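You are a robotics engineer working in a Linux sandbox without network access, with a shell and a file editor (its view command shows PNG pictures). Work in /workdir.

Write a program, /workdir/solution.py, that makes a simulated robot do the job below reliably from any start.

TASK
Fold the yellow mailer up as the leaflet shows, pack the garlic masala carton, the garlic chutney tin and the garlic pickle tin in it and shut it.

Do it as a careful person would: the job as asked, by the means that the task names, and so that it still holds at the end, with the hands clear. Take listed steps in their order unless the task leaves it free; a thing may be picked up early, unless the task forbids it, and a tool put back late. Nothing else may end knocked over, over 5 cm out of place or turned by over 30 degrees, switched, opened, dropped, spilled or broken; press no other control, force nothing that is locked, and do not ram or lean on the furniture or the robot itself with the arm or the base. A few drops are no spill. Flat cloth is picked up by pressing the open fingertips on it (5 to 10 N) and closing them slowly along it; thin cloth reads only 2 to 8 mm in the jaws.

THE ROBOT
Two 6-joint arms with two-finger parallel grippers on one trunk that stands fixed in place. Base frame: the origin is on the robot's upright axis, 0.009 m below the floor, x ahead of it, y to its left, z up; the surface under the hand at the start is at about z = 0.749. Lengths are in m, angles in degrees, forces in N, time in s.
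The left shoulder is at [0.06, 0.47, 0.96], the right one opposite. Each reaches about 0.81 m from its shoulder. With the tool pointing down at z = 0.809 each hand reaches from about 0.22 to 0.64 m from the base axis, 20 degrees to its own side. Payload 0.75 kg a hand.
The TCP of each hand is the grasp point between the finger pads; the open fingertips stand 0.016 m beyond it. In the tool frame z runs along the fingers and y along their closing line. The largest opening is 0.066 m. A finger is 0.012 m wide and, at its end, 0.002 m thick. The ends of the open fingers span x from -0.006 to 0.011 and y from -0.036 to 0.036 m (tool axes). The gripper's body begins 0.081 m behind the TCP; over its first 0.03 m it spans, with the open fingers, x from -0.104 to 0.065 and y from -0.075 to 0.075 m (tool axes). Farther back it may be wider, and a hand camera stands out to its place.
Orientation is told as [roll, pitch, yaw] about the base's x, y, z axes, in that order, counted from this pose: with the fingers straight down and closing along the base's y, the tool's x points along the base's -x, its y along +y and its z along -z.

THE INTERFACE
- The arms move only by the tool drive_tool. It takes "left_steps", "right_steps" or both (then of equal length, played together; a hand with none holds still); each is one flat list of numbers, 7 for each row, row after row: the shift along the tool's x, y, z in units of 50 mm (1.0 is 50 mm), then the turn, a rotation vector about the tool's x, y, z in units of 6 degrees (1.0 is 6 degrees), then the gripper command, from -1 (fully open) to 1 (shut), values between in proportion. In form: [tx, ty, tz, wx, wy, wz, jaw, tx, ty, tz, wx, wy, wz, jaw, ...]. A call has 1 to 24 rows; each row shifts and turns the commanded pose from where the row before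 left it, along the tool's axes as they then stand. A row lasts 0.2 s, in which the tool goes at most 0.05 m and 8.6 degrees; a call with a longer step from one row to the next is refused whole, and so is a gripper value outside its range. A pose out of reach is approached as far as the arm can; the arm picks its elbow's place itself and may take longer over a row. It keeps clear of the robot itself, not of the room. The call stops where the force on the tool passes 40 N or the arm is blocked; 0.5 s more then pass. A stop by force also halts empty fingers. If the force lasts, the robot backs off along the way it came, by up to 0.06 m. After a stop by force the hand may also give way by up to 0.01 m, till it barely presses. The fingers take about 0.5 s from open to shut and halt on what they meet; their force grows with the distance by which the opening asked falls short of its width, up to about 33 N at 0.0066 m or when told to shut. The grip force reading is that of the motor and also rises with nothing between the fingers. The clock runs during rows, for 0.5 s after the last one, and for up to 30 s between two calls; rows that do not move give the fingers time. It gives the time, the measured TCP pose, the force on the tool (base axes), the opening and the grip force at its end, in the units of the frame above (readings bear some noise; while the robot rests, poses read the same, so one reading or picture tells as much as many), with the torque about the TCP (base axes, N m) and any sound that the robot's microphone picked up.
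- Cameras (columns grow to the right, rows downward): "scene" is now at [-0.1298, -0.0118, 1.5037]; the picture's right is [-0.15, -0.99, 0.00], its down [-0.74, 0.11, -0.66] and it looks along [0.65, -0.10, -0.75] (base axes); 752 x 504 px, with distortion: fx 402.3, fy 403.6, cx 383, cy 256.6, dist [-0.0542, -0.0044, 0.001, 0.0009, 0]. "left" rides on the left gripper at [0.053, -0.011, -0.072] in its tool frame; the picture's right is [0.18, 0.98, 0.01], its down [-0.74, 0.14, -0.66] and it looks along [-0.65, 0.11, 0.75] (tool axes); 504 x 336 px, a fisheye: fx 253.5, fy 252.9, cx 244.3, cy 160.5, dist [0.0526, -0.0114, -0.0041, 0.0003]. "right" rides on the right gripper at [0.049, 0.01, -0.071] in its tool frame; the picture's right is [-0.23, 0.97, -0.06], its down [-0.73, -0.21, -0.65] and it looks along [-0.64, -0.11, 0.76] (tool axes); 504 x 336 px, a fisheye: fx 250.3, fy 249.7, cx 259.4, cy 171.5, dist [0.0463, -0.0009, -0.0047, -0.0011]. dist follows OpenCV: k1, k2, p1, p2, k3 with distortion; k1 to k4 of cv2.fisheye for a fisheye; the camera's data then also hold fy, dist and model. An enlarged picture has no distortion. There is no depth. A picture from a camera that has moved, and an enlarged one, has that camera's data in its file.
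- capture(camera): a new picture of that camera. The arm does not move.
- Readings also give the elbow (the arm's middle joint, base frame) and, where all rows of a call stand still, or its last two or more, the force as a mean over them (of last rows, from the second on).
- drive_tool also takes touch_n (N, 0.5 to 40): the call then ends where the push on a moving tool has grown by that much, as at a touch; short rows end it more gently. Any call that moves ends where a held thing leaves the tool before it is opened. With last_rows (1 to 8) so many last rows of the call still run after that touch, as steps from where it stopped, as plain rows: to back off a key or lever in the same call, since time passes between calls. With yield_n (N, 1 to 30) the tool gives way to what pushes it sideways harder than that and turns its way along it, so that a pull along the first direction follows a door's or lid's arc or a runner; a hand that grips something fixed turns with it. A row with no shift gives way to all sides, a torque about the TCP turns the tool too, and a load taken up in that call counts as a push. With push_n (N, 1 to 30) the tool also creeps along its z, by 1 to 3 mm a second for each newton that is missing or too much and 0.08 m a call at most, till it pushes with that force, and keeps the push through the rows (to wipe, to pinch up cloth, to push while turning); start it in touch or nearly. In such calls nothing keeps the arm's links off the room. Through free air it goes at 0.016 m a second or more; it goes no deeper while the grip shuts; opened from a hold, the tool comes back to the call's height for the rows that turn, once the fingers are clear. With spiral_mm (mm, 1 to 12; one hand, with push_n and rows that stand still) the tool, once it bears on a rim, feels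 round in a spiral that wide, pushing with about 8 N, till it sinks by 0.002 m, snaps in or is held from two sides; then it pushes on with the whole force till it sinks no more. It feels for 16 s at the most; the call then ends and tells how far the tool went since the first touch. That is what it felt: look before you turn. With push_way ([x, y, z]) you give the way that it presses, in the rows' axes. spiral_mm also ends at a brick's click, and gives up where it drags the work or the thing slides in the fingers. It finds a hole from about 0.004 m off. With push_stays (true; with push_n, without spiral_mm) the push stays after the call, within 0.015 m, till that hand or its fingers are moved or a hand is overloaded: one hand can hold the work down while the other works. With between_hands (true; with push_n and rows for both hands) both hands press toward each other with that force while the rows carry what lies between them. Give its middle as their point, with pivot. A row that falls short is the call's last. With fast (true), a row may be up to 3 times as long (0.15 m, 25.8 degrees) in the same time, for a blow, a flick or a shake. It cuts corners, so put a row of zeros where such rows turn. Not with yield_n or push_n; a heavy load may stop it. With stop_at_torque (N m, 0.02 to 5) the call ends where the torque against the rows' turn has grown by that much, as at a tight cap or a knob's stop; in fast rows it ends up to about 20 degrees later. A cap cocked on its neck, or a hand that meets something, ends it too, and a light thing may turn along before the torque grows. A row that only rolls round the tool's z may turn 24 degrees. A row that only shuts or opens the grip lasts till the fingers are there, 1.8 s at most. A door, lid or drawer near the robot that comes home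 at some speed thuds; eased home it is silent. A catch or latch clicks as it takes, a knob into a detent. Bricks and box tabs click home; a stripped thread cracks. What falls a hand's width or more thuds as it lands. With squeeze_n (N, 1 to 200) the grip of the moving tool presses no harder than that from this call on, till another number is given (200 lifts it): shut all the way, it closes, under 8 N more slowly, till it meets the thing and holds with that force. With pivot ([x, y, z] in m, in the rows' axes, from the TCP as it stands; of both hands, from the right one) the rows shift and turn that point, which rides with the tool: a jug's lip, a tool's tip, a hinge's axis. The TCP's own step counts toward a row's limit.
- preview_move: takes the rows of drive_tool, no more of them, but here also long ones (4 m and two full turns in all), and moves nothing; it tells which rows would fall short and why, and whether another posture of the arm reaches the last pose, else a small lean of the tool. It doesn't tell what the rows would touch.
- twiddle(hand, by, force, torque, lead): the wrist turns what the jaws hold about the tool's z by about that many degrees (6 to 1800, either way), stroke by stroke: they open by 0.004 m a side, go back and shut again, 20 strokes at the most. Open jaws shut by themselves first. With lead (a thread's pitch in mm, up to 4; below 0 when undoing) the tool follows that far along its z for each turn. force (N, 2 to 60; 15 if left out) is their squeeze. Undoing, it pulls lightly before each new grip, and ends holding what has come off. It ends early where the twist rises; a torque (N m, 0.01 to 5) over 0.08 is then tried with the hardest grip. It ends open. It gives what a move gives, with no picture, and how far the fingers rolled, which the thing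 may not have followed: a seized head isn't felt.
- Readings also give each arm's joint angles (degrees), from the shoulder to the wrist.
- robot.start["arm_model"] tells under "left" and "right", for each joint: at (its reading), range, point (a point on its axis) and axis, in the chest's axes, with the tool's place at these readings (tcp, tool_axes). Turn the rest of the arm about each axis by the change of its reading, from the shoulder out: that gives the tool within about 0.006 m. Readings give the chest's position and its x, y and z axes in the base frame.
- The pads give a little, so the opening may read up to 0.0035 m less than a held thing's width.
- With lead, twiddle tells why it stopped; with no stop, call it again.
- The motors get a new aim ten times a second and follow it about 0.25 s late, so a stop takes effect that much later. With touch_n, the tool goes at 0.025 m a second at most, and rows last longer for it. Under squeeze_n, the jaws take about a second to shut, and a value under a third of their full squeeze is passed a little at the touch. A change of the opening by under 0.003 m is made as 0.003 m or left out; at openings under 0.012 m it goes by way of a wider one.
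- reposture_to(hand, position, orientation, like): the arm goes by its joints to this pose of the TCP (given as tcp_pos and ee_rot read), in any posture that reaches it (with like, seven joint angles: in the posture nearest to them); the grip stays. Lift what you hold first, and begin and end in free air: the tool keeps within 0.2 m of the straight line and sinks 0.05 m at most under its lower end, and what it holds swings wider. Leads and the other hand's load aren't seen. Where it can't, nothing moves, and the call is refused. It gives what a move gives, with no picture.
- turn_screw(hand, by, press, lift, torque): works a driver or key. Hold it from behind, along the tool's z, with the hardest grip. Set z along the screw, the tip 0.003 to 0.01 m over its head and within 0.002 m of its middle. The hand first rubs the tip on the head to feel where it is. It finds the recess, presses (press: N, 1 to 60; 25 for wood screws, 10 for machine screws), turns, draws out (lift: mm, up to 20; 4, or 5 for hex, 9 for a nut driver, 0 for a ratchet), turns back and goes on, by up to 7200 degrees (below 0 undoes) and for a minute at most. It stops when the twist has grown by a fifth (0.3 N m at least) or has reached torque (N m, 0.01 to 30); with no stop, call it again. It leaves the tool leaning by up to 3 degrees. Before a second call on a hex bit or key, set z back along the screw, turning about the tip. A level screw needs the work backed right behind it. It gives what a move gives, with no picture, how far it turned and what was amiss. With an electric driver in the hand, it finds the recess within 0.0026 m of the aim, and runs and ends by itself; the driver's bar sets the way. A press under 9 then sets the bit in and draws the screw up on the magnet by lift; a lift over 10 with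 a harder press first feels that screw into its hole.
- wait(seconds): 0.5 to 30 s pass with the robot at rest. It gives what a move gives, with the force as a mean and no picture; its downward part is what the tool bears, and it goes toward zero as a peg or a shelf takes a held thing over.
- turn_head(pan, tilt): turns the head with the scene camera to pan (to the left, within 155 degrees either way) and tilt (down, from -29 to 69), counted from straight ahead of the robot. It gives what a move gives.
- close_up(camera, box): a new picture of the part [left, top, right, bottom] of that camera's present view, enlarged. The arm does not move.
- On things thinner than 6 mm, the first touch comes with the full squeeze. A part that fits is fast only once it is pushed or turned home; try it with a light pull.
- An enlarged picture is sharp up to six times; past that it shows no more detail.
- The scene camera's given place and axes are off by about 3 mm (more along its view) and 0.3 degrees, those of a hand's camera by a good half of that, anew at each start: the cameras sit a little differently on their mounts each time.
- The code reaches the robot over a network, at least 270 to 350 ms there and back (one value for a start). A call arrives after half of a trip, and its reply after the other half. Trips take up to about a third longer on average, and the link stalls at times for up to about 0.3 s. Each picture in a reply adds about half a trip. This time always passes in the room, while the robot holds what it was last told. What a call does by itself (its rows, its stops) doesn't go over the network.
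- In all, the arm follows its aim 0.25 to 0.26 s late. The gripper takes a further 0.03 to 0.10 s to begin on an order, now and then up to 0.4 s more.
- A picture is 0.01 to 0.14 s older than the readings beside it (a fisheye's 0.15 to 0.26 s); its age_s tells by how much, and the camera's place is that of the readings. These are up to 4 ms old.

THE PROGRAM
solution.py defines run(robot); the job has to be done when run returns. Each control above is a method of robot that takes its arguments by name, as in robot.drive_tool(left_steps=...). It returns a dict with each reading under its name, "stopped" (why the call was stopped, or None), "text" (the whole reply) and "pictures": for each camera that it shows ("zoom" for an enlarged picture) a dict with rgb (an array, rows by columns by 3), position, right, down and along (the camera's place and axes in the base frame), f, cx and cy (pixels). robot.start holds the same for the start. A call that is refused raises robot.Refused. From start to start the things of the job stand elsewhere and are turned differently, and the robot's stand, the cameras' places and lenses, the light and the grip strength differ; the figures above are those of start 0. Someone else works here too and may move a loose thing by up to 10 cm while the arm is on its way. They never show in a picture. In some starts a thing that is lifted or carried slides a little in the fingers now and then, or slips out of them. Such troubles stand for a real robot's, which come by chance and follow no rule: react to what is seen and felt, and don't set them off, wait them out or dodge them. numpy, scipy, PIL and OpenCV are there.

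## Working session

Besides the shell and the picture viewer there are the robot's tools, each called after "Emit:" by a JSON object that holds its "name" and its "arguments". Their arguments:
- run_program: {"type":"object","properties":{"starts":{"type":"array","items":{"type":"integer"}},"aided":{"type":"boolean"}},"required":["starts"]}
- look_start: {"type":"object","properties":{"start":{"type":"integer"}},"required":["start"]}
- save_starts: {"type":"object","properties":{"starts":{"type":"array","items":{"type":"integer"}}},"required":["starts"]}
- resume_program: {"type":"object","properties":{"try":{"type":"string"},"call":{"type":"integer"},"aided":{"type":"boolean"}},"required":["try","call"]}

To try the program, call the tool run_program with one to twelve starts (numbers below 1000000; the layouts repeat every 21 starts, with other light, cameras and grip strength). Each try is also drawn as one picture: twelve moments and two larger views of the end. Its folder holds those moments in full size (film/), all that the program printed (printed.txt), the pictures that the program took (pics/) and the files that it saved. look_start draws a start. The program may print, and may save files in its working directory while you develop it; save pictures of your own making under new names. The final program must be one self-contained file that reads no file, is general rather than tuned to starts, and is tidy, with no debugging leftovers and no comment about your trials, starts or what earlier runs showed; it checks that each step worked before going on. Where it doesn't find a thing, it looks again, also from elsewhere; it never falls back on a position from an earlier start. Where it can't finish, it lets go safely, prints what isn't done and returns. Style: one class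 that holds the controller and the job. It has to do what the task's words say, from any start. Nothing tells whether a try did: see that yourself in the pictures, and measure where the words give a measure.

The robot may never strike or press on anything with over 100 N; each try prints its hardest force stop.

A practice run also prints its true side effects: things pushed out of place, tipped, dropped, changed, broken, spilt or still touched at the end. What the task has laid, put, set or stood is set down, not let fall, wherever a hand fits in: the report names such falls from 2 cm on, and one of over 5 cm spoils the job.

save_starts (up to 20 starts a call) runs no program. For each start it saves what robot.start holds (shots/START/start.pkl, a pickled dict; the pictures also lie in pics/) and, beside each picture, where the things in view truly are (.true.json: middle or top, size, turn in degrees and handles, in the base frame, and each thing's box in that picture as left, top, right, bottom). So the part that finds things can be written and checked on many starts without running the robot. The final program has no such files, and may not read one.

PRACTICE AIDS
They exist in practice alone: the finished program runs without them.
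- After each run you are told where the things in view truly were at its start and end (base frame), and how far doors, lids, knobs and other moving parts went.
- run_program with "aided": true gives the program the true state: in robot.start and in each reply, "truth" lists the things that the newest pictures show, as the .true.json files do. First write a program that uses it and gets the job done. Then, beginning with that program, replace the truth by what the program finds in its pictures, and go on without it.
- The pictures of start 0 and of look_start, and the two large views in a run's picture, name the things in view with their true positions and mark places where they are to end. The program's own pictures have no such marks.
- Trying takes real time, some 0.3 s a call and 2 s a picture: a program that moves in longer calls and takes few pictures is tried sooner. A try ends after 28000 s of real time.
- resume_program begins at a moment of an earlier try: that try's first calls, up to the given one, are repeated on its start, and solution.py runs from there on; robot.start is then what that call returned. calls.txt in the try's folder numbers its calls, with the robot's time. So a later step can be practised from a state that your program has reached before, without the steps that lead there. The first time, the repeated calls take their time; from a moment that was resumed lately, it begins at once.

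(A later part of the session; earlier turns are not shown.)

Emit:
{"name": "run_program", "arguments": {"starts": [71,72,73,74,75,76,77,78,79,80,81,82], "aided": true}}

```text
start 71: the program ran to its end; ended at 1495 s after 597 calls; force stops 0; side effects: none; picture: runs/083_start71/film.png
truly, at the start (base frame, m): yellow mailer middle [0.343, 0.028, 0.733], turned -64.0 degrees; garlic masala carton middle [0.637, -0.146, 0.742], turned -34.0 degrees; yellow mailer inside top [0.347, 0.03, 0.735], turned -64.0 degrees; garlic chutney tin middle [0.596, -0.352, 0.742], turned -136.0 degrees; garlic pickle tin middle [0.482, 0.329, 0.743], turned 135.0 degrees; yellow mailer left back ear middle [0.372, 0.178, 0.733], turned to 0.0 degrees (shut 90.0, open 0.0); yellow mailer left lid wing middle [0.462, 0.208, 0.733], turned to 0.0 degrees (shut 90.0, open 0.0); yellow mailer right front ear middle [0.314, -0.122, 0.733], turned to -0.0 degrees (shut 90.0, open 0.0); yellow mailer left outer wall middle [0.286, 0.145, 0.733], turned to 0.0 degrees (shut 90.0, open 0.0); yellow mailer back wall middle [0.427, 0.069, 0.733], turned to -0.0 degrees (shut 90.0, open 0.0); yellow mailer left wall top middle [0.271, 0.176, 0.733], turned to 0.0 degrees (shut 90.0, open 0.0); yellow mailer right outer wall middle [0.4, -0.089, 0.733], turned to 0.0 degrees (shut 90.0, open 0.0); yellow mailer right wall top middle [0.415, -0.12, 0.733], turned to 0.0 degrees (shut 90.0, open 0.0); yellow mailer lid middle [0.509, 0.109, 0.733], turned to -0.0 degrees (shut 90.0, open 0.0); yellow mailer left inner wall middle [0.256, 0.207, 0.733], turned to 0.0 degrees (shut 90.0, open 0.0); yellow mailer right inner wall middle [0.43, -0.151, 0.733], turned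 to 0.0 degrees (shut 90.0, open 0.0)
truly, at the end (base frame, m): yellow mailer middle [0.358, 0.001, 0.733], turned -75.0 degrees; garlic masala carton middle [0.348, 0.034, 0.745], turned 15.0 degrees; garlic pickle tin middle [0.396, -0.023, 0.746], turned 110.0 degrees; yellow mailer right wall top middle [0.383, -0.091, 0.796], turned to 88.7 degrees (shut 90.0, open 0.0); yellow mailer right front ear middle [0.349, -0.1, 0.764], turned to 89.5 degrees (shut 90.0, open 0.0); yellow mailer right outer wall middle [0.384, -0.095, 0.765], turned to 89.6 degrees (shut 90.0, open 0.0); yellow mailer right lid wing middle [0.381, -0.083, 0.77], turned to 89.4 degrees (shut 90.0, open 0.0); yellow mailer right inner wall middle [0.382, -0.088, 0.765], turned to 90.7 degrees (shut 90.0, open 0.0); yellow mailer front wall middle [0.299, -0.015, 0.764], turned to 89.4 degrees (shut 90.0, open 0.0); yellow mailer tuck flap middle [0.302, -0.014, 0.763], turned to 88.2 degrees (shut 90.0, open 0.0); yellow mailer lid middle [0.359, 0.001, 0.794], turned to 91.3 degrees (shut 90.0, open 0.0)
truly, parts that move: yellow mailer left back ear turns from 90 (shut) to 0 (open) degrees: 0 at the start, -22.5 to 134.4 on the way, 89.5 at the end; yellow mailer left lid wing turns from 90 (shut) to 0 (open) degrees: 0 at the start, 0 to 148.1 on the way, 89 at the end; yellow mailer right front ear turns from 90 (shut) to 0 (open) degrees: -0 at the start, -22.4 to 135.6 on the way, 89.5 at the end; yellow mailer left outer wall turns from 90 (shut) to 0 (open) degrees: 0 at the start, -1.4 to 90.4 on the way, 89.6 at the end; yellow mailer back wall turns from 90 (shut) to 0 (open) degrees: -0 at the start, -0 to 142.2 on the way, 90.9 at the end; yellow mailer left wall top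 turns from 90 (shut) to 0 (open) degrees: 0 at the start, 0 to 98.2 on the way, 92.1 at the end; yellow mailer right outer wall turns from 90 (shut) to 0 (open) degrees: 0 at the start, -1 to 90.4 on the way, 89.6 at the end; yellow mailer right wall top turns from 90 (shut) to 0 (open) degrees: 0 at the start, 0 to 98.4 on the way, 88.7 at the end

start 72: the program ran to its end; ended at 1502 s after 612 calls; force stops 0; side effects: none; picture: runs/083_start72/film.png
truly, at the start (base frame, m): yellow mailer middle [0.346, 0.134, 0.744], turned -69.0 degrees; garlic masala carton middle [0.477, -0.107, 0.753], turned -150.0 degrees; yellow mailer inside top [0.35, 0.135, 0.745], turned -69.0 degrees; garlic chutney tin middle [0.302, -0.186, 0.752], turned 7.0 degrees; garlic pickle tin middle [0.326, 0.477, 0.755], turned -72.0 degrees; yellow mailer right front ear middle [0.305, -0.013, 0.744], turned to -0.0 degrees (shut 90.0, open 0.0); yellow mailer right outer wall middle [0.393, 0.013, 0.744], turned to 0.0 degrees (shut 90.0, open 0.0); yellow mailer right wall top middle [0.406, -0.02, 0.744], turned to 0.0 degrees (shut 90.0, open 0.0); yellow mailer right inner wall middle [0.418, -0.052, 0.744], turned to 0.0 degrees (shut 90.0, open 0.0); yellow mailer left back ear middle [0.388, 0.281, 0.744], turned to 0.0 degrees (shut 90.0, open 0.0); yellow mailer left wall top middle [0.287, 0.288, 0.744], turned to 0.0 degrees (shut 90.0, open 0.0); yellow mailer left outer wall middle [0.299, 0.255, 0.744], turned to 0.0 degrees (shut 90.0, open 0.0); yellow mailer left inner wall middle [0.274, 0.32, 0.744], turned to 0.0 degrees (shut 90.0, open 0.0); yellow mailer right back ear middle [0.476, 0.053, 0.744], turned to 0.0 degrees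 (shut 90.0, open 0.0); yellow mailer left lid wing middle [0.479, 0.304, 0.744], turned to 0.0 degrees (shut 90.0, open 0.0); yellow mailer front wall middle [0.26, 0.1, 0.744], turned to 0.0 degrees (shut 90.0, open 0.0)
truly, at the end (base frame, m): yellow mailer middle [0.355, -0.002, 0.744], turned -75.0 degrees; garlic pickle tin middle [0.398, -0.027, 0.758], turned -117.0 degrees; yellow mailer right wall top middle [0.38, -0.094, 0.807], turned to 88.8 degrees (shut 90.0, open 0.0); yellow mailer right outer wall middle [0.381, -0.097, 0.775], turned to 89.6 degrees (shut 90.0, open 0.0); yellow mailer right lid wing middle [0.378, -0.086, 0.782], turned to 89.7 degrees (shut 90.0, open 0.0); yellow mailer right inner wall middle [0.379, -0.09, 0.776], turned to 90.5 degrees (shut 90.0, open 0.0); yellow mailer tuck flap middle [0.298, -0.017, 0.777], turned to 89.8 degrees (shut 90.0, open 0.0); yellow mailer front wall middle [0.295, -0.018, 0.775], turned to 89.4 degrees (shut 90.0, open 0.0); yellow mailer lid middle [0.355, -0.002, 0.806], turned to 89.8 degrees (shut 90.0, open 0.0); yellow mailer back wall middle [0.414, 0.014, 0.775], turned to 90.9 degrees (shut 90.0, open 0.0)
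truly, parts that move: yellow mailer right front ear turns from 90 (shut) to 0 (open) degrees: -0 at the start, -23.7 to 135.7 on the way, 89.5 at the end; yellow mailer right outer wall turns from 90 (shut) to 0 (open) degrees: 0 at the start, -0.1 to 90.4 on the way, 89.6 at the end; yellow mailer right wall top turns from 90 (shut) to 0 (open) degrees: 0 at the start, 0 to 98.1 on the way, 88.8 at the end; yellow mailer right inner wall turns from 90 (shut) to 0 (open) degrees: 0 at the start, -0.2 to 100.5 on the way, 90.5 at the end; yellow mailer left back ear turns from 90 (shut) to 0 (open) degrees: 0 at the start, -21.8 to 134.2 on the way, 89.5 at the end; yellow mailer left wall top turns from 90 (shut) to 0 (open) degrees: 0 at the start, 0 to 98 on the way, 89.5 at the end; yellow mailer left outer wall turns from 90 (shut) to 0 (open) degrees: 0 at the start, -1.3 to 90.3 on the way, 89.6 at the end; yellow mailer left inner wall turns from 90 (shut) to 0 (open) degrees: 0 at the start, -0.1 to 100.8 on the way, 89.8 at the end

start 73: the program ran to its end; ended at 1476 s after 604 calls; force stops 0; side effects: none; picture: runs/083_start73/film.png
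truly, at the start (base frame, m): yellow mailer middle [0.289, 0.017, 0.733], turned -85.0 degrees; garlic masala carton middle [0.392, 0.355, 0.741], turned 79.0 degrees; yellow mailer inside top [0.293, 0.017, 0.734], turned -85.0 degrees; garlic chutney tin middle [0.573, -0.201, 0.741], turned -29.0 degrees; garlic pickle tin middle [0.437, -0.209, 0.744], turned -108.0 degrees; yellow mailer left back ear middle [0.369, 0.147, 0.733], turned to 0.0 degrees (shut 90.0, open 0.0); yellow mailer left lid wing middle [0.463, 0.144, 0.733], turned to 0.0 degrees (shut 90.0, open 0.0); yellow mailer left outer wall middle [0.277, 0.146, 0.733], turned to 0.0 degrees (shut 90.0, open 0.0); yellow mailer left wall top middle [0.274, 0.181, 0.733], turned to 0.0 degrees (shut 90.0, open 0.0); yellow mailer left inner wall middle [0.27, 0.215, 0.733], turned to 0.0 degrees (shut 90.0, open 0.0); yellow mailer back wall middle [0.382, 0.026, 0.733], turned to -0.0 degrees (shut 90.0, open 0.0); yellow mailer right back ear middle [0.392, -0.096, 0.733], turned to 0.0 degrees (shut 90.0, open 0.0); yellow mailer right inner wall middle [0.307, -0.181, 0.733], turned to 0.0 degrees (shut 90.0, open 0.0); yellow mailer right wall top middle [0.304, -0.147, 0.733], turned to 0.0 degrees (shut 90.0, open 0.0); yellow mailer lid middle [0.473, 0.034, 0.733], turned to -0.0 degrees (shut 90.0, open 0.0); yellow mailer right outer wall middle [0.301, -0.113, 0.733], turned to 0.0 degrees (shut 90.0, open 0.0)
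truly, at the end (base frame, m): yellow mailer middle [0.357, 0.001, 0.733], turned -75.0 degrees; garlic masala carton middle [0.35, 0.036, 0.744], turned 15.0 degrees; garlic chutney tin middle [0.343, -0.039, 0.744], turned 76.0 degrees; garlic pickle tin middle [0.396, -0.022, 0.747], turned -52.0 degrees; yellow mailer right wall top middle [0.381, -0.091, 0.796], turned to 88.4 degrees (shut 90.0, open 0.0); yellow mailer right front ear middle [0.348, -0.099, 0.763], turned to 89.5 degrees (shut 90.0, open 0.0); yellow mailer right outer wall middle [0.382, -0.094, 0.765], turned to 89.6 degrees (shut 90.0, open 0.0); yellow mailer right lid wing middle [0.38, -0.083, 0.77], turned to 89.7 degrees (shut 90.0, open 0.0); yellow mailer right inner wall middle [0.38, -0.087, 0.765], turned to 91.0 degrees (shut 90.0, open 0.0); yellow mailer right back ear middle [0.414, -0.082, 0.763], turned to 89.6 degrees (shut 90.0, open 0.0); yellow mailer front wall middle [0.297, -0.014, 0.764], turned to 89.4 degrees (shut 90.0, open 0.0); yellow mailer tuck flap middle [0.3, -0.014, 0.763], turned to 88.3 degrees (shut 90.0, open 0.0); yellow mailer lid middle [0.358, 0.001, 0.793], turned to 91.3 degrees (shut 90.0, open 0.0)
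truly, parts that move: yellow mailer left back ear turns from 90 (shut) to 0 (open) degrees: 0 at the start, -23 to 134.7 on the way, 89.5 at the end; yellow mailer left lid wing turns from 90 (shut) to 0 (open) degrees: 0 at the start, 0 to 148 on the way, 89.1 at the end; yellow mailer left outer wall turns from 90 (shut) to 0 (open) degrees: 0 at the start, -2.8 to 90.4 on the way, 89.6 at the end; yellow mailer left wall top turns from 90 (shut) to 0 (open) degrees: 0 at the start, 0 to 98.2 on the way, 88.4 at the end; yellow mailer left inner wall turns from 90 (shut) to 0 (open) degrees: 0 at the start, 0 to 103.9 on the way, 90.9 at the end; yellow mailer back wall turns from 90 (shut) to 0 (open) degrees: -0 at the start, -0 to 144 on the way, 90.9 at the end; yellow mailer right back ear turns from 90 (shut) to 0 (open) degrees: 0 at the start, -7.4 to 134.7 on the way, 89.6 at the end; yellow mailer right inner wall turns from 90 (shut) to 0 (open) degrees: 0 at the start, -0.1 to 102.3 on the way, 91 at the end

start 74: the program ran to its end; ended at 1483 s after 607 calls; force stops 0; side effects: none; picture: runs/083_start74/film.png
truly, at the start (base frame, m): yellow mailer middle [0.335, 0.018, 0.733], turned -54.0 degrees; garlic masala carton middle [0.313, 0.273, 0.742], turned -149.0 degrees; yellow mailer inside top [0.338, 0.021, 0.735], turned -54.0 degrees; garlic chutney tin middle [0.483, -0.38, 0.742], turned -126.0 degrees; garlic pickle tin middle [0.673, -0.208, 0.743], turned -45.0 degrees; yellow mailer back wall middle [0.41, 0.074, 0.733], turned to -0.0 degrees (shut 90.0, open 0.0); yellow mailer left back ear middle [0.336, 0.171, 0.733], turned to 0.0 degrees (shut 90.0, open 0.0); yellow mailer left outer wall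 middle [0.258, 0.123, 0.733], turned to 0.0 degrees (shut 90.0, open 0.0); yellow mailer left wall top middle [0.237, 0.151, 0.733], turned to 0.0 degrees (shut 90.0, open 0.0); yellow mailer lid middle [0.484, 0.128, 0.733], turned to -0.0 degrees (shut 90.0, open 0.0); yellow mailer front wall middle [0.26, -0.037, 0.733], turned to 0.0 degrees (shut 90.0, open 0.0); yellow mailer left lid wing middle [0.419, 0.217, 0.733], turned to 0.0 degrees (shut 90.0, open 0.0); yellow mailer left inner wall middle [0.217, 0.179, 0.733], turned to 0.0 degrees (shut 90.0, open 0.0); yellow mailer left front ear middle [0.189, 0.062, 0.733], turned to -0.0 degrees (shut 90.0, open 0.0); yellow mailer right back ear middle [0.482, -0.026, 0.733], turned to 0.0 degrees (shut 90.0, open 0.0); yellow mailer right outer wall middle [0.412, -0.086, 0.733], turned to 0.0 degrees (shut 90.0, open 0.0)
truly, at the end (base frame, m): yellow mailer middle [0.355, -0.002, 0.733], turned -74.0 degrees; garlic masala carton middle [0.344, 0.034, 0.745], turned 17.0 degrees; yellow mailer right wall top middle [0.381, -0.094, 0.796], turned to 90.8 degrees (shut 90.0, open 0.0); yellow mailer right front ear middle [0.348, -0.103, 0.764], turned to 89.5 degrees (shut 90.0, open 0.0); yellow mailer right outer wall middle [0.382, -0.097, 0.765], turned to 89.6 degrees (shut 90.0, open 0.0); yellow mailer right lid wing middle [0.379, -0.086, 0.77], turned to 89.1 degrees (shut 90.0, open 0.0); yellow mailer right inner wall middle [0.38, -0.09, 0.765], turned to 88.6 degrees (shut 90.0, open 0.0); yellow mailer front wall middle [0.295, -0.019, 0.764], turned to 89.4 degrees (shut 90.0, open 0.0); yellow mailer tuck flap middle [0.298, -0.019, 0.763], turned to 88.4 degrees (shut 90.0, open 0.0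); yellow mailer lid middle [0.355, -0.002, 0.794], turned to 91.2 degrees (shut 90.0, open 0.0)
truly, parts that move: yellow mailer back wall turns from 90 (shut) to 0 (open) degrees: -0 at the start, -0 to 144.1 on the way, 91 at the end; yellow mailer left back ear turns from 90 (shut) to 0 (open) degrees: 0 at the start, -22.9 to 134.9 on the way, 89.5 at the end; yellow mailer left outer wall turns from 90 (shut) to 0 (open) degrees: 0 at the start, -1.2 to 90.4 on the way, 89.6 at the end; yellow mailer left wall top turns from 90 (shut) to 0 (open) degrees: 0 at the start, 0 to 98 on the way, 89.3 at the end; yellow mailer lid turns from 90 (shut) to 0 (open) degrees: -0 at the start, -9 to 91.5 on the way, 91.2 at the end; yellow mailer front wall turns from 90 (shut) to 0 (open) degrees: 0 at the start, 0 to 142.3 on the way, 89.4 at the end; yellow mailer left lid wing turns from 90 (shut) to 0 (open) degrees: 0 at the start, 0 to 148.4 on the way, 89.1 at the end; yellow mailer left inner wall turns from 90 (shut) to 0 (open) degrees: 0 at the start, -0.3 to 100.8 on the way, 90 at the end

start 75: the program ran to its end; ended at 1467 s after 612 calls; force stops 0; side effects: none; picture: runs/083_start75/film.png
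truly, at the start (base frame, m): yellow mailer middle [0.27, -0.109, 0.742], turned -80.0 degrees; garlic masala carton middle [0.569, -0.23, 0.751], turned 175.0 degrees; yellow mailer inside top [0.274, -0.108, 0.744], turned -80.0 degrees; garlic chutney tin middle [0.322, 0.317, 0.751], turned -57.0 degrees; garlic pickle tin middle [0.439, -0.326, 0.752], turned -16.0 degrees; yellow mailer right back ear middle [0.383, -0.212, 0.742], turned to 0.0 degrees (shut 90.0, open 0.0); yellow mailer right inner wall middle [0.306, -0.304, 0.742], turned to 0.0 degrees (shut 90.0, open 0.0); yellow mailer right wall top middle [0.3, -0.271, 0.742], turned to 0.0 degrees (shut 90.0, open 0.0); yellow mailer right lid wing middle [0.473, -0.184, 0.742], turned to 0.0 degrees (shut 90.0, open 0.0); yellow mailer right outer wall middle [0.294, -0.236, 0.742], turned to 0.0 degrees (shut 90.0, open 0.0); yellow mailer left outer wall middle [0.247, 0.019, 0.742], turned to 0.0 degrees (shut 90.0, open 0.0); yellow mailer left wall top middle [0.241, 0.054, 0.742], turned to 0.0 degrees (shut 90.0, open 0.0); yellow mailer left back ear middle [0.339, 0.028, 0.742], turned to 0.0 degrees (shut 90.0, open 0.0); yellow mailer left inner wall middle [0.234, 0.087, 0.742], turned to 0.0 degrees (shut 90.0, open 0.0); yellow mailer left front ear middle [0.158, -0.005, 0.742], turned to -0.0 degrees (shut 90.0, open 0.0); yellow mailer back wall middle [0.362, -0.092, 0.742], turned to -0.0 degrees (shut 90.0, open 0.0)
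truly, at the end (base frame, m): yellow mailer middle [0.36, -0.001, 0.742], turned -74.0 degrees; garlic masala carton middle [0.353, 0.028, 0.754], turned -164.0 degrees; garlic chutney tin middle [0.345, -0.037, 0.754], turned -152.0 degrees; yellow mailer right wall top middle [0.387, -0.093, 0.805], turned to 88.9 degrees (shut 90.0, open 0.0); yellow mailer right front ear middle [0.354, -0.102, 0.773], turned to 89.5 degrees (shut 90.0, open 0.0); yellow mailer right outer wall middle [0.388, -0.096, 0.774], turned to 89.6 degrees (shut 90.0, open 0.0); yellow mailer right lid wing middle [0.384, -0.085, 0.78], turned to 89.7 degrees (shut 90.0, open 0.0); yellow mailer right inner wall middle [0.385, -0.089, 0.774], turned to 90.4 degrees (shut 90.0, open 0.0); yellow mailer front wall middle [0.3, -0.019, 0.774], turned to 89.2 degrees (shut 90.0, open 0.0); yellow mailer tuck flap middle [0.303, -0.018, 0.773], turned to 88.6 degrees (shut 90.0, open 0.0); yellow mailer lid middle [0.36, -0.001, 0.803], turned to 91.0 degrees (shut 90.0, open 0.0)
truly, parts that move: yellow mailer right back ear turns from 90 (shut) to 0 (open) degrees: 0 at the start, -22.6 to 133.9 on the way, 89.5 at the end; yellow mailer right inner wall turns from 90 (shut) to 0 (open) degrees: 0 at the start, 0 to 100.7 on the way, 90.4 at the end; yellow mailer right wall top turns from 90 (shut) to 0 (open) degrees: 0 at the start, -0.1 to 98.1 on the way, 88.9 at the end; yellow mailer right lid wing turns from 90 (shut) to 0 (open) degrees: 0 at the start, 0 to 149.9 on the way, 89.7 at the end; yellow mailer right outer wall turns from 90 (shut) to 0 (open) degrees: 0 at the start, -1.8 to 90.4 on the way, 89.6 at the end; yellow mailer left outer wall turns from 90 (shut) to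 0 (open) degrees: 0 at the start, -2.2 to 90.4 on the way, 89.6 at the end; yellow mailer left wall top turns from 90 (shut) to 0 (open) degrees: 0 at the start, -0.1 to 98.2 on the way, 89.7 at the end; yellow mailer left back ear turns from 90 (shut) to 0 (open) degrees: 0 at the start, -2.6 to 135.1 on the way, 89.5 at the end

start 76: the program ran to its end; ended at 141 s after 92 calls; force stops 0; side effects: none; picture: runs/083_start76/film.png
truly, at the start (base frame, m): yellow mailer middle [0.239, 0.029, 0.738], turned -68.0 degrees; garlic masala carton middle [0.43, 0.324, 0.746], turned 62.0 degrees; yellow mailer inside top [0.243, 0.031, 0.739], turned -68.0 degrees; garlic chutney tin middle [0.678, -0.166, 0.747], turned 42.0 degrees; garlic pickle tin middle [0.586, -0.187, 0.748], turned 95.0 degrees; yellow mailer right inner wall middle [0.315, -0.155, 0.738], turned to 0.0 degrees (shut 90.0, open 0.0); yellow mailer right wall top middle [0.302, -0.123, 0.738], turned to 0.0 degrees (shut 90.0, open 0.0); yellow mailer right outer wall middle [0.289, -0.091, 0.738], turned to 0.0 degrees (shut 90.0, open 0.0); yellow mailer left back ear middle [0.277, 0.178, 0.738], turned to 0.0 degrees (shut 90.0, open 0.0); yellow mailer left lid wing middle [0.369, 0.202, 0.738], turned to 0.0 degrees (shut 90.0, open 0.0); yellow mailer back wall middle [0.325, 0.065, 0.738], turned to -0.0 degrees (shut 90.0, open 0.0); yellow mailer lid middle [0.41, 0.1, 0.738], turned to -0.0 degrees (shut 90.0, open 0.0); yellow mailer right back ear middle [0.371, -0.049, 0.738], turned to 0.0 degrees (shut 90.0, open 0.0); yellow mailer right front ear middle [0.201, -0.119, 0.738], turned to -0.0 degrees (shut 90.0, open 0.0); yellow mailer left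 outer wall middle [0.19, 0.15, 0.738], turned to 0.0 degrees (shut 90.0, open 0.0); yellow mailer left wall top middle [0.176, 0.182, 0.738], turned to 0.0 degrees (shut 90.0, open 0.0)
truly, at the end (base frame, m): yellow mailer middle [0.239, 0.029, 0.738], turned -68.0 degrees; garlic masala carton middle [0.43, 0.324, 0.746], turned 62.0 degrees; yellow mailer inside top [0.243, 0.031, 0.739], turned -68.0 degrees; garlic chutney tin middle [0.754, -0.111, 0.747], turned 42.0 degrees; garlic pickle tin middle [0.61, -0.294, 0.748], turned 94.0 degrees; yellow mailer left lid wing middle [0.369, 0.202, 0.738], turned to 0.0 degrees (shut 90.0, open 0.0); yellow mailer left back ear middle [0.277, 0.178, 0.738], turned to 0.0 degrees (shut 90.0, open 0.0); leaflet middle [0.685, 0.269, 0.869], turned -74.0 degrees; yellow mailer left inner wall middle [0.163, 0.214, 0.738], turned to 0.0 degrees (shut 90.0, open 0.0); yellow mailer left wall top middle [0.176, 0.182, 0.738], turned to 0.0 degrees (shut 90.0, open 0.0); yellow mailer tuck flap middle [0.491, 0.133, 0.738], turned to -0.0 degrees (shut 90.0, open 0.0); yellow mailer lid middle [0.41, 0.1, 0.738], turned to -0.0 degrees (shut 90.0, open 0.0); yellow mailer left outer wall middle [0.19, 0.15, 0.738], turned to 0.0 degrees (shut 90.0, open 0.0); yellow mailer back wall middle [0.325, 0.065, 0.738], turned to -0.0 degrees (shut 90.0, open 0.0)
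truly, parts that move: yellow mailer right inner wall turns from 90 (shut) to 0 (open) degrees: 0 at the start, 0 to 0 on the way, 0 at the end; yellow mailer right wall top turns from 90 (shut) to 0 (open) degrees: 0 at the start, 0 to 0 on the way, 0 at the end; yellow mailer right outer wall turns from 90 (shut) to 0 (open) degrees: 0 at the start, 0 to 0 on the way, 0 at the end; yellow mailer left back ear turns from 90 (shut) to 0 (open) degrees: 0 at the start, 0 to 0 on the way, 0 at the end; yellow mailer left lid wing turns from 90 (shut) to 0 (open) degrees: 0 at the start, 0 to 0 on the way, 0 at the end; yellow mailer back wall turns from 90 (shut) to 0 (open) degrees: -0 at the start, -0 to -0 on the way, -0 at the end; yellow mailer lid turns from 90 (shut) to 0 (open) degrees: -0 at the start, -0 to -0 on the way, -0 at the end; yellow mailer right back ear turns from 90 (shut) to 0 (open) degrees: 0 at the start, 0 to 0 on the way, 0 at the end
Trouble with 1: the chutney tin is out of reach.
Trouble with 1: the chutney tin is out of reach.
Trouble with 1: the chutney tin is out of reach.
Trouble with 1: the chutney tin is out of reach.
Trouble with 1: the chutney tin is out of reach.
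Not done: 1, 2, 3, 4, 5, 6, 7, 8, 9, 10, 11, 12, 13, 14, 15, 16.

start 77: the program ran to its end; ended at 1954 s after 758 calls; force stops 0; side effects: none; picture: runs/083_start77/film.png
truly, at the start (base frame, m): yellow mailer middle [0.278, 0.023, 0.732], turned -59.0 degrees; garlic masala carton middle [0.43, 0.392, 0.741], turned 89.0 degrees; yellow mailer inside top [0.281, 0.025, 0.733], turned -59.0 degrees; garlic chutney tin middle [0.212, -0.271, 0.74], turned 117.0 degrees; garlic pickle tin middle [0.38, -0.308, 0.743], turned -135.0 degrees; yellow mailer lid middle [0.436, 0.117, 0.732], turned to -0.0 degrees (shut 90.0, open 0.0); yellow mailer left lid wing middle [0.381, 0.212, 0.732], turned to 0.0 degrees (shut 90.0, open 0.0); yellow mailer back wall middle [0.358, 0.07, 0.732], turned to -0.0 degrees (shut 90.0, open 0.0); yellow mailer left back ear middle [0.294, 0.175, 0.732], turned to 0.0 degrees (shut 90.0, open 0.0); yellow mailer tuck flap middle [0.512, 0.161, 0.732], turned to -0.0 degrees (shut 90.0, open 0.0); yellow mailer right inner wall middle [0.379, -0.148, 0.732], turned to 0.0 degrees (shut 90.0, open 0.0); yellow mailer right lid wing middle [0.493, 0.022, 0.732], turned to 0.0 degrees (shut 90.0, open 0.0); yellow mailer left outer wall middle [0.211, 0.135, 0.732], turned to 0.0 degrees (shut 90.0, open 0.0); yellow mailer right wall top middle [0.361, -0.119, 0.732], turned to 0.0 degrees (shut 90.0, open 0.0); yellow mailer right back ear middle [0.419, -0.036, 0.732], turned to 0.0 degrees (shut 90.0, open 0.0); yellow mailer left wall top middle [0.194, 0.165, 0.732], turned to 0.0 degrees (shut 90.0, open 0.0)
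truly, at the end (base frame, m): yellow mailer middle [0.359, -0.002, 0.732], turned -75.0 degrees; garlic masala carton middle [0.351, 0.033, 0.744], turned 14.0 degrees; garlic chutney tin middle [0.335, -0.042, 0.743], turned -165.0 degrees; garlic pickle tin middle [0.392, -0.027, 0.746], turned -82.0 degrees; yellow mailer right wall top middle [0.384, -0.094, 0.795], turned to 89.1 degrees (shut 90.0, open 0.0); yellow mailer right front ear middle [0.35, -0.103, 0.763], turned to 89.5 degrees (shut 90.0, open 0.0); yellow mailer right lid wing middle [0.38, -0.087, 0.779], turned to 88.8 degrees (shut 90.0, open 0.0); yellow mailer right outer wall middle [0.385, -0.098, 0.764], turned to 89.6 degrees (shut 90.0, open 0.0); yellow mailer right inner wall middle [0.383, -0.091, 0.764], turned to 90.2 degrees (shut 90.0, open 0.0); yellow mailer tuck flap middle [0.303, -0.017, 0.781], turned to 95.5 degrees (shut 90.0, open 0.0); yellow mailer lid middle [0.361, -0.002, 0.802], turned to 82.9 degrees (shut 90.0, open 0.0); yellow mailer front wall middle [0.299, -0.018, 0.763], turned to 89.2 degrees (shut 90.0, open 0.0)
truly, parts that move: yellow mailer lid turns from 90 (shut) to 0 (open) degrees: -0 at the start, -9.3 to 88.1 on the way, 82.9 at the end; yellow mailer left lid wing turns from 90 (shut) to 0 (open) degrees: 0 at the start, 0 to 148.7 on the way, 88.8 at the end; yellow mailer back wall turns from 90 (shut) to 0 (open) degrees: -0 at the start, -0 to 142.7 on the way, 90.2 at the end; yellow mailer left back ear turns from 90 (shut) to 0 (open) degrees: 0 at the start, -22.3 to 134.5 on the way, 89.5 at the end; yellow mailer tuck flap turns from 90 (shut) to 0 (open) degrees: -0 at the start, -23.7 to 132.4 on the way, 95.5 at the end; yellow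 mailer right inner wall turns from 90 (shut) to 0 (open) degrees: 0 at the start, -0.1 to 98.1 on the way, 90.2 at the end; yellow mailer right lid wing turns from 90 (shut) to 0 (open) degrees: 0 at the start, -1.3 to 148.5 on the way, 88.8 at the end; yellow mailer left outer wall turns from 90 (shut) to 0 (open) degrees: 0 at the start, -3.1 to 90.4 on the way, 89.6 at the end
Trouble with 16: the lid does not stay shut.
Trouble with 16: the lid does not stay shut.
Trouble with 16: the lid does not stay shut.
Trouble with 16: the lid does not stay shut.
Trouble with 16: the lid does not stay shut.
Not done: 16.

start 78: the program ran to its end; ended at 1467 s after 590 calls; force stops 0; side effects: none; picture: runs/083_start78/film.png
truly, at the start (base frame, m): yellow mailer middle [0.335, 0.034, 0.745], turned -103.0 degrees; garlic masala carton middle [0.442, -0.308, 0.754], turned 47.0 degrees; yellow mailer inside top [0.339, 0.033, 0.747], turned -103.0 degrees; garlic chutney tin middle [0.551, 0.315, 0.754], turned 96.0 degrees; garlic pickle tin middle [0.417, -0.226, 0.756], turned 29.0 degrees; yellow mailer right back ear middle [0.398, -0.105, 0.745], turned to 0.0 degrees (shut 90.0, open 0.0); yellow mailer right inner wall middle [0.292, -0.16, 0.745], turned to 0.0 degrees (shut 90.0, open 0.0); yellow mailer right wall top middle [0.299, -0.127, 0.745], turned to 0.0 degrees (shut 90.0, open 0.0); yellow mailer right outer wall middle [0.307, -0.093, 0.745], turned to 0.0 degrees (shut 90.0, open 0.0); yellow mailer right lid wing middle [0.492, -0.114, 0.745], turned to 0.0 degrees (shut 90.0, open 0.0); yellow mailer left outer wall middle [0.363, 0.161, 0.745], turned to 0.0 degrees (shut 90.0, open 0.0); yellow mailer left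 front ear middle [0.272, 0.174, 0.745], turned to -0.0 degrees (shut 90.0, open 0.0); yellow mailer left wall top middle [0.371, 0.195, 0.745], turned to 0.0 degrees (shut 90.0, open 0.0); yellow mailer right front ear middle [0.219, -0.065, 0.745], turned to -0.0 degrees (shut 90.0, open 0.0); yellow mailer left inner wall middle [0.378, 0.229, 0.745], turned to 0.0 degrees (shut 90.0, open 0.0); yellow mailer back wall middle [0.426, 0.014, 0.745], turned to -0.0 degrees (shut 90.0, open 0.0)
truly, at the end (base frame, m): yellow mailer middle [0.348, -0.001, 0.745], turned -77.0 degrees; garlic masala carton middle [0.341, 0.031, 0.757], turned -167.0 degrees; garlic chutney tin middle [0.331, -0.037, 0.757], turned 8.0 degrees; yellow mailer right wall top middle [0.369, -0.094, 0.808], turned to 88.3 degrees (shut 90.0, open 0.0); yellow mailer right front ear middle [0.336, -0.102, 0.776], turned to 89.5 degrees (shut 90.0, open 0.0); yellow mailer right outer wall middle [0.37, -0.097, 0.777], turned to 89.6 degrees (shut 90.0, open 0.0); yellow mailer right lid wing middle [0.368, -0.086, 0.783], turned to 89.1 degrees (shut 90.0, open 0.0); yellow mailer right inner wall middle [0.368, -0.09, 0.777], turned to 91.0 degrees (shut 90.0, open 0.0); yellow mailer front wall middle [0.288, -0.015, 0.777], turned to 89.4 degrees (shut 90.0, open 0.0); yellow mailer lid middle [0.348, -0.001, 0.806], turned to 91.2 degrees (shut 90.0, open 0.0); yellow mailer tuck flap middle [0.29, -0.015, 0.776], turned to 88.4 degrees (shut 90.0, open 0.0); yellow mailer back wall middle [0.407, 0.012, 0.777], turned to 91.0 degrees (shut 90.0, open 0.0)
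truly, parts that move: yellow mailer right back ear turns from 90 (shut) to 0 (open) degrees: 0 at the start, -23.7 to 134.9 on the way, 89.5 at the end; yellow mailer right inner wall turns from 90 (shut) to 0 (open) degrees: 0 at the start, -0.1 to 108.1 on the way, 91 at the end; yellow mailer right wall top turns from 90 (shut) to 0 (open) degrees: 0 at the start, 0 to 97.9 on the way, 88.3 at the end; yellow mailer right outer wall turns from 90 (shut) to 0 (open) degrees: 0 at the start, -0.5 to 90.4 on the way, 89.6 at the end; yellow mailer right lid wing turns from 90 (shut) to 0 (open) degrees: 0 at the start, 0 to 148.8 on the way, 89.1 at the end; yellow mailer left outer wall turns from 90 (shut) to 0 (open) degrees: 0 at the start, -1.3 to 90.4 on the way, 89.6 at the end; yellow mailer left front ear turns from 90 (shut) to 0 (open) degrees: -0 at the start, -23.2 to 135.2 on the way, 89.5 at the end; yellow mailer left wall top turns from 90 (shut) to 0 (open) degrees: 0 at the start, 0 to 93.5 on the way, 90.6 at the end

start 79: the program ran to its end; ended at 1491 s after 601 calls; force stops 0; side effects: none; picture: runs/083_start79/film.png
truly, at the start (base frame, m): yellow mailer middle [0.307, 0.073, 0.743], turned -73.0 degrees; garlic masala carton middle [0.358, 0.38, 0.752], turned -147.0 degrees; yellow mailer inside top [0.311, 0.074, 0.744], turned -73.0 degrees; garlic chutney tin middle [0.46, -0.211, 0.751], turned 126.0 degrees; garlic pickle tin middle [0.551, -0.266, 0.754], turned 4.0 degrees; yellow mailer right inner wall middle [0.365, -0.118, 0.743], turned to 0.0 degrees (shut 90.0, open 0.0); yellow mailer right wall top middle [0.355, -0.085, 0.743], turned to 0.0 degrees (shut 90.0, open 0.0); yellow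 mailer right outer wall middle [0.345, -0.052, 0.743], turned to 0.0 degrees (shut 90.0, open 0.0); yellow mailer right front ear middle [0.255, -0.071, 0.743], turned to -0.0 degrees (shut 90.0, open 0.0); yellow mailer left outer wall middle [0.27, 0.197, 0.743], turned to 0.0 degrees (shut 90.0, open 0.0); yellow mailer left back ear middle [0.36, 0.217, 0.743], turned to 0.0 degrees (shut 90.0, open 0.0); yellow mailer left wall top middle [0.26, 0.231, 0.743], turned to 0.0 degrees (shut 90.0, open 0.0); yellow mailer left inner wall middle [0.25, 0.264, 0.743], turned to 0.0 degrees (shut 90.0, open 0.0); yellow mailer back wall middle [0.397, 0.1, 0.743], turned to -0.0 degrees (shut 90.0, open 0.0); yellow mailer left front ear middle [0.184, 0.164, 0.743], turned to -0.0 degrees (shut 90.0, open 0.0); yellow mailer right back ear middle [0.43, -0.018, 0.743], turned to 0.0 degrees (shut 90.0, open 0.0)
truly, at the end (base frame, m): yellow mailer middle [0.355, -0.001, 0.743], turned -75.0 degrees; garlic masala carton middle [0.35, 0.035, 0.755], turned -165.0 degrees; yellow mailer right wall top middle [0.379, -0.093, 0.806], turned to 89.4 degrees (shut 90.0, open 0.0); yellow mailer right front ear middle [0.346, -0.101, 0.773], turned to 89.5 degrees (shut 90.0, open 0.0); yellow mailer right outer wall middle [0.38, -0.096, 0.774], turned to 89.6 degrees (shut 90.0, open 0.0); yellow mailer right lid wing middle [0.377, -0.085, 0.78], turned to 89.1 degrees (shut 90.0, open 0.0); yellow mailer right inner wall middle [0.378, -0.089, 0.775], turned to 89.9 degrees (shut 90.0, open 0.0); yellow mailer front wall middle [0.295, -0.016, 0.774], turned to 89.4 degrees (shut 90.0, open 0.0); yellow mailer tuck flap middle [0.298, -0.015, 0.773], turned to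 88.4 degrees (shut 90.0, open 0.0); yellow mailer lid middle [0.356, -0.001, 0.803], turned to 91.2 degrees (shut 90.0, open 0.0); yellow mailer back wall middle [0.414, 0.015, 0.774], turned to 91.0 degrees (shut 90.0, open 0.0)
truly, parts that move: yellow mailer right inner wall turns from 90 (shut) to 0 (open) degrees: 0 at the start, -0.2 to 104.4 on the way, 89.9 at the end; yellow mailer right wall top turns from 90 (shut) to 0 (open) degrees: 0 at the start, -0.1 to 97.3 on the way, 89.4 at the end; yellow mailer right outer wall turns from 90 (shut) to 0 (open) degrees: 0 at the start, -0.6 to 90.4 on the way, 89.6 at the end; yellow mailer right front ear turns from 90 (shut) to 0 (open) degrees: -0 at the start, -22.8 to 135.9 on the way, 89.5 at the end; yellow mailer left outer wall turns from 90 (shut) to 0 (open) degrees: 0 at the start, -2.4 to 90.4 on the way, 89.6 at the end; yellow mailer left back ear turns from 90 (shut) to 0 (open) degrees: 0 at the start, -23 to 134.7 on the way, 89.5 at the end; yellow mailer left wall top turns from 90 (shut) to 0 (open) degrees: 0 at the start, -1.3 to 98.1 on the way, 89.9 at the end; yellow mailer left inner wall turns from 90 (shut) to 0 (open) degrees: 0 at the start, -0.1 to 106.4 on the way, 89.4 at the end

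start 80: the program ran to its end; ended at 1537 s after 647 calls; force stops 0; side effects: none; picture: runs/083_start80/film.png
truly, at the start (base frame, m): yellow mailer middle [0.25, -0.004, 0.732], turned -72.0 degrees; garlic masala carton middle [0.499, 0.284, 0.741], turned 53.0 degrees; yellow mailer inside top [0.254, -0.003, 0.733], turned -72.0 degrees; garlic chutney tin middle [0.539, -0.244, 0.741], turned 1.0 degrees; garlic pickle tin middle [0.416, -0.357, 0.742], turned -157.0 degrees; yellow mailer back wall middle [0.339, 0.024, 0.732], turned to -0.0 degrees (shut 90.0, open 0.0); yellow mailer left back ear middle [0.301, 0.14, 0.732], turned to 0.0 degrees (shut 90.0, open 0.0); yellow mailer lid middle [0.426, 0.052, 0.732], turned to -0.0 degrees (shut 90.0, open 0.0); yellow mailer left lid wing middle [0.394, 0.157, 0.732], turned to 0.0 degrees (shut 90.0, open 0.0); yellow mailer left outer wall middle [0.211, 0.12, 0.732], turned to 0.0 degrees (shut 90.0, open 0.0); yellow mailer left wall top middle [0.201, 0.153, 0.732], turned to 0.0 degrees (shut 90.0, open 0.0); yellow mailer right back ear middle [0.375, -0.093, 0.732], turned to 0.0 degrees (shut 90.0, open 0.0); yellow mailer tuck flap middle [0.51, 0.078, 0.732], turned to -0.0 degrees (shut 90.0, open 0.0); yellow mailer right lid wing middle [0.461, -0.053, 0.732], turned to 0.0 degrees (shut 90.0, open 0.0); yellow mailer left inner wall middle [0.19, 0.186, 0.732], turned to 0.0 degrees (shut 90.0, open 0.0); yellow mailer front wall middle [0.162, -0.032, 0.732], turned to 0.0 degrees (shut 90.0, open 0.0)
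truly, at the end (base frame, m): yellow mailer middle [0.36, 0.005, 0.732], turned -73.0 degrees; garlic masala carton middle [0.348, 0.041, 0.744], turned 17.0 degrees; garlic chutney tin middle [0.347, -0.037, 0.744], turned 118.0 degrees; yellow mailer right wall top middle [0.388, -0.086, 0.795], turned to 86.4 degrees (shut 90.0, open 0.0); yellow mailer right front ear middle [0.355, -0.096, 0.763], turned to 89.5 degrees (shut 90.0, open 0.0); yellow mailer right outer wall middle [0.389, -0.089, 0.764], turned to 89.6 degrees (shut 90.0, open 0.0); yellow mailer right lid wing middle [0.386, -0.079, 0.769], turned to 89.1 degrees (shut 90.0, open 0.0); yellow mailer right inner wall middle [0.387, -0.083, 0.764], turned to 93.0 degrees (shut 90.0, open 0.0); yellow mailer front wall middle [0.301, -0.013, 0.763], turned to 89.4 degrees (shut 90.0, open 0.0); yellow mailer tuck flap middle [0.304, -0.012, 0.762], turned to 88.4 degrees (shut 90.0, open 0.0); yellow mailer lid middle [0.361, 0.005, 0.793], turned to 91.2 degrees (shut 90.0, open 0.0)
truly, parts that move: yellow mailer back wall turns from 90 (shut) to 0 (open) degrees: -0 at the start, -0 to 143.4 on the way, 91 at the end; yellow mailer left back ear turns from 90 (shut) to 0 (open) degrees: 0 at the start, -21.1 to 134.4 on the way, 89.5 at the end; yellow mailer lid turns from 90 (shut) to 0 (open) degrees: -0 at the start, -10.8 to 91.3 on the way, 91.2 at the end; yellow mailer left lid wing turns from 90 (shut) to 0 (open) degrees: 0 at the start, 0 to 147.9 on the way, 89.1 at the end; yellow mailer left outer wall turns from 90 (shut) to 0 (open) degrees: 0 at the start, -1.8 to 90.4 on the way, 89.6 at the end; yellow mailer left wall top turns from 90 (shut) to 0 (open) degrees: 0 at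 the start, 0 to 98 on the way, 88.9 at the end; yellow mailer right back ear turns from 90 (shut) to 0 (open) degrees: 0 at the start, -16.5 to 135.2 on the way, 89.5 at the end; yellow mailer tuck flap turns from 90 (shut) to 0 (open) degrees: -0 at the start, -26.9 to 129.7 on the way, 88.4 at the end

start 81: the program ran to its end; ended at 1480 s after 600 calls; force stops 0; side effects: none; picture: runs/083_start81/film.png
truly, at the start (base frame, m): yellow mailer middle [0.29, -0.037, 0.739], turned -75.0 degrees; garlic masala carton middle [0.579, -0.212, 0.748], turned 41.0 degrees; yellow mailer inside top [0.294, -0.036, 0.741], turned -75.0 degrees; garlic chutney tin middle [0.605, -0.328, 0.749], turned -153.0 degrees; garlic pickle tin middle [0.291, 0.337, 0.75], turned -61.0 degrees; yellow mailer right inner wall middle [0.342, -0.229, 0.739], turned to 0.0 degrees (shut 90.0, open 0.0); yellow mailer right wall top middle [0.333, -0.196, 0.739], turned to 0.0 degrees (shut 90.0, open 0.0); yellow mailer right outer wall middle [0.324, -0.162, 0.739], turned to 0.0 degrees (shut 90.0, open 0.0); yellow mailer right back ear middle [0.411, -0.131, 0.739], turned to 0.0 degrees (shut 90.0, open 0.0); yellow mailer right front ear middle [0.233, -0.178, 0.739], turned to -0.0 degrees (shut 90.0, open 0.0); yellow mailer right lid wing middle [0.498, -0.095, 0.739], turned to 0.0 degrees (shut 90.0, open 0.0); yellow mailer left outer wall middle [0.257, 0.089, 0.739], turned to 0.0 degrees (shut 90.0, open 0.0); yellow mailer left wall top middle [0.248, 0.123, 0.739], turned to 0.0 degrees (shut 90.0, open 0.0); yellow mailer left back ear middle [0.347, 0.105, 0.739], turned to 0.0 degrees (shut 90.0, open 0.0); yellow mailer left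 inner wall middle [0.239, 0.156, 0.739], turned to 0.0 degrees (shut 90.0, open 0.0); yellow mailer left front ear middle [0.17, 0.058, 0.739], turned to -0.0 degrees (shut 90.0, open 0.0)
truly, at the end (base frame, m): yellow mailer middle [0.348, -0.006, 0.739], turned -75.0 degrees; garlic pickle tin middle [0.385, -0.03, 0.753], turned -119.0 degrees; yellow mailer right wall top middle [0.373, -0.098, 0.803], turned to 88.5 degrees (shut 90.0, open 0.0); yellow mailer right front ear middle [0.339, -0.107, 0.77], turned to 89.5 degrees (shut 90.0, open 0.0); yellow mailer right outer wall middle [0.373, -0.102, 0.771], turned to 89.6 degrees (shut 90.0, open 0.0); yellow mailer right lid wing middle [0.371, -0.091, 0.777], turned to 89.1 degrees (shut 90.0, open 0.0); yellow mailer right inner wall middle [0.372, -0.095, 0.772], turned to 90.8 degrees (shut 90.0, open 0.0); yellow mailer front wall middle [0.289, -0.022, 0.771], turned to 89.4 degrees (shut 90.0, open 0.0); yellow mailer tuck flap middle [0.292, -0.021, 0.77], turned to 88.1 degrees (shut 90.0, open 0.0); yellow mailer lid middle [0.349, -0.006, 0.8], turned to 91.5 degrees (shut 90.0, open 0.0); yellow mailer back wall middle [0.407, 0.009, 0.771], turned to 90.7 degrees (shut 90.0, open 0.0)
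truly, parts that move: yellow mailer right inner wall turns from 90 (shut) to 0 (open) degrees: 0 at the start, 0 to 99 on the way, 90.8 at the end; yellow mailer right wall top turns from 90 (shut) to 0 (open) degrees: 0 at the start, 0 to 99.5 on the way, 88.5 at the end; yellow mailer right outer wall turns from 90 (shut) to 0 (open) degrees: 0 at the start, -0.3 to 90.4 on the way, 89.6 at the end; yellow mailer right back ear turns from 90 (shut) to 0 (open) degrees: 0 at the start, -3.6 to 133.8 on the way, 89.5 at the end; yellow mailer right front ear turns from 90 (shut) to 0 (open) degrees: -0 at the start, -19.8 to 135.8 on the way, 89.5 at the end; yellow mailer right lid wing turns from 90 (shut) to 0 (open) degrees: 0 at the start, -1.5 to 147.5 on the way, 89.1 at the end; yellow mailer left outer wall turns from 90 (shut) to 0 (open) degrees: 0 at the start, -0.5 to 90.4 on the way, 89.6 at the end; yellow mailer left wall top turns from 90 (shut) to 0 (open) degrees: 0 at the start, 0 to 97.7 on the way, 88 at the end

start 82: the program ran to its end; ended at 1548 s after 634 calls; force stops 1, the hardest at 49 N; side effects: none; picture: runs/083_start82/film.png
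truly, at the start (base frame, m): yellow mailer middle [0.337, -0.009, 0.742], turned -94.0 degrees; garlic masala carton middle [0.586, 0.274, 0.751], turned -152.0 degrees; yellow mailer inside top [0.341, -0.009, 0.743], turned -94.0 degrees; garlic chutney tin middle [0.577, -0.268, 0.75], turned 57.0 degrees; garlic pickle tin middle [0.426, -0.25, 0.753], turned 45.0 degrees; yellow mailer right inner wall middle [0.322, -0.207, 0.742], turned to 0.0 degrees (shut 90.0, open 0.0); yellow mailer left front ear middle [0.255, 0.12, 0.742], turned to -0.0 degrees (shut 90.0, open 0.0); yellow mailer right wall top middle [0.325, -0.173, 0.742], turned to 0.0 degrees (shut 90.0, open 0.0); yellow mailer right outer wall middle [0.327, -0.138, 0.742], turned to 0.0 degrees (shut 90.0, open 0.0); yellow mailer left outer wall middle [0.347, 0.121, 0.742], turned to 0.0 degrees (shut 90.0, open 0.0); yellow mailer front wall middle [0.245, -0.002, 0.742], turned to 0.0 degrees (shut 90.0, open 0.0); yellow mailer right back ear middle [0.419, -0.138, 0.742], turned to 0.0 degrees (shut 90.0, open 0.0); yellow mailer left wall top middle [0.35, 0.156, 0.742], turned to 0.0 degrees (shut 90.0, open 0.0); yellow mailer left inner wall middle [0.352, 0.19, 0.742], turned to 0.0 degrees (shut 90.0, open 0.0); yellow mailer right front ear middle [0.237, -0.124, 0.742], turned to -0.0 degrees (shut 90.0, open 0.0); yellow mailer left back ear middle [0.438, 0.106, 0.742], turned to 0.0 degrees (shut 90.0, open 0.0)
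truly, at the end (base frame, m): yellow mailer middle [0.358, -0.001, 0.742], turned -74.0 degrees; garlic masala carton middle [0.35, 0.028, 0.754], turned -164.0 degrees; yellow mailer inside top [0.362, 0.0, 0.743], turned -74.0 degrees; yellow mailer right wall top middle [0.384, -0.093, 0.805], turned to 87.6 degrees (shut 90.0, open 0.0); yellow mailer right front ear middle [0.351, -0.102, 0.772], turned to 89.5 degrees (shut 90.0, open 0.0); yellow mailer right outer wall middle [0.385, -0.096, 0.774], turned to 89.6 degrees (shut 90.0, open 0.0); yellow mailer right lid wing middle [0.382, -0.085, 0.779], turned to 89.1 degrees (shut 90.0, open 0.0); yellow mailer right inner wall middle [0.383, -0.089, 0.774], turned to 91.7 degrees (shut 90.0, open 0.0); yellow mailer front wall middle [0.298, -0.018, 0.773], turned to 89.3 degrees (shut 90.0, open 0.0); yellow mailer tuck flap middle [0.301, -0.018, 0.772], turned to 88.5 degrees (shut 90.0, open 0.0); yellow mailer lid middle [0.358, -0.001, 0.803], turned to 91.1 degrees (shut 90.0, open 0.0)
truly, parts that move: yellow mailer right inner wall turns from 90 (shut) to 0 (open) degrees: 0 at the start, 0 to 106.7 on the way, 91.7 at the end; yellow mailer left front ear turns from 90 (shut) to 0 (open) degrees: -0 at the start, -22.9 to 135 on the way, 89.5 at the end; yellow mailer right wall top turns from 90 (shut) to 0 (open) degrees: 0 at the start, 0 to 96.5 on the way, 87.6 at the end; yellow mailer right outer wall turns from 90 (shut) to 0 (open) degrees: 0 at the start, -0.2 to 90.4 on the way, 89.6 at the end; yellow mailer left outer wall turns from 90 (shut) to 0 (open) degrees: 0 at the start, -0.3 to 90.4 on the way, 89.6 at the end; yellow mailer front wall turns from 90 (shut) to 0 (open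) degrees: 0 at the start, 0 to 143.6 on the way, 89.3 at the end; yellow mailer right back ear turns from 90 (shut) to 0 (open) degrees: 0 at the start, -23.7 to 135.4 on the way, 89.5 at the end; yellow mailer left wall top turns from 90 (shut) to 0 (open) degrees: 0 at the start, -0.1 to 96.2 on the way, 89.3 at the end
Trouble with 3: the left hand has met something.
```

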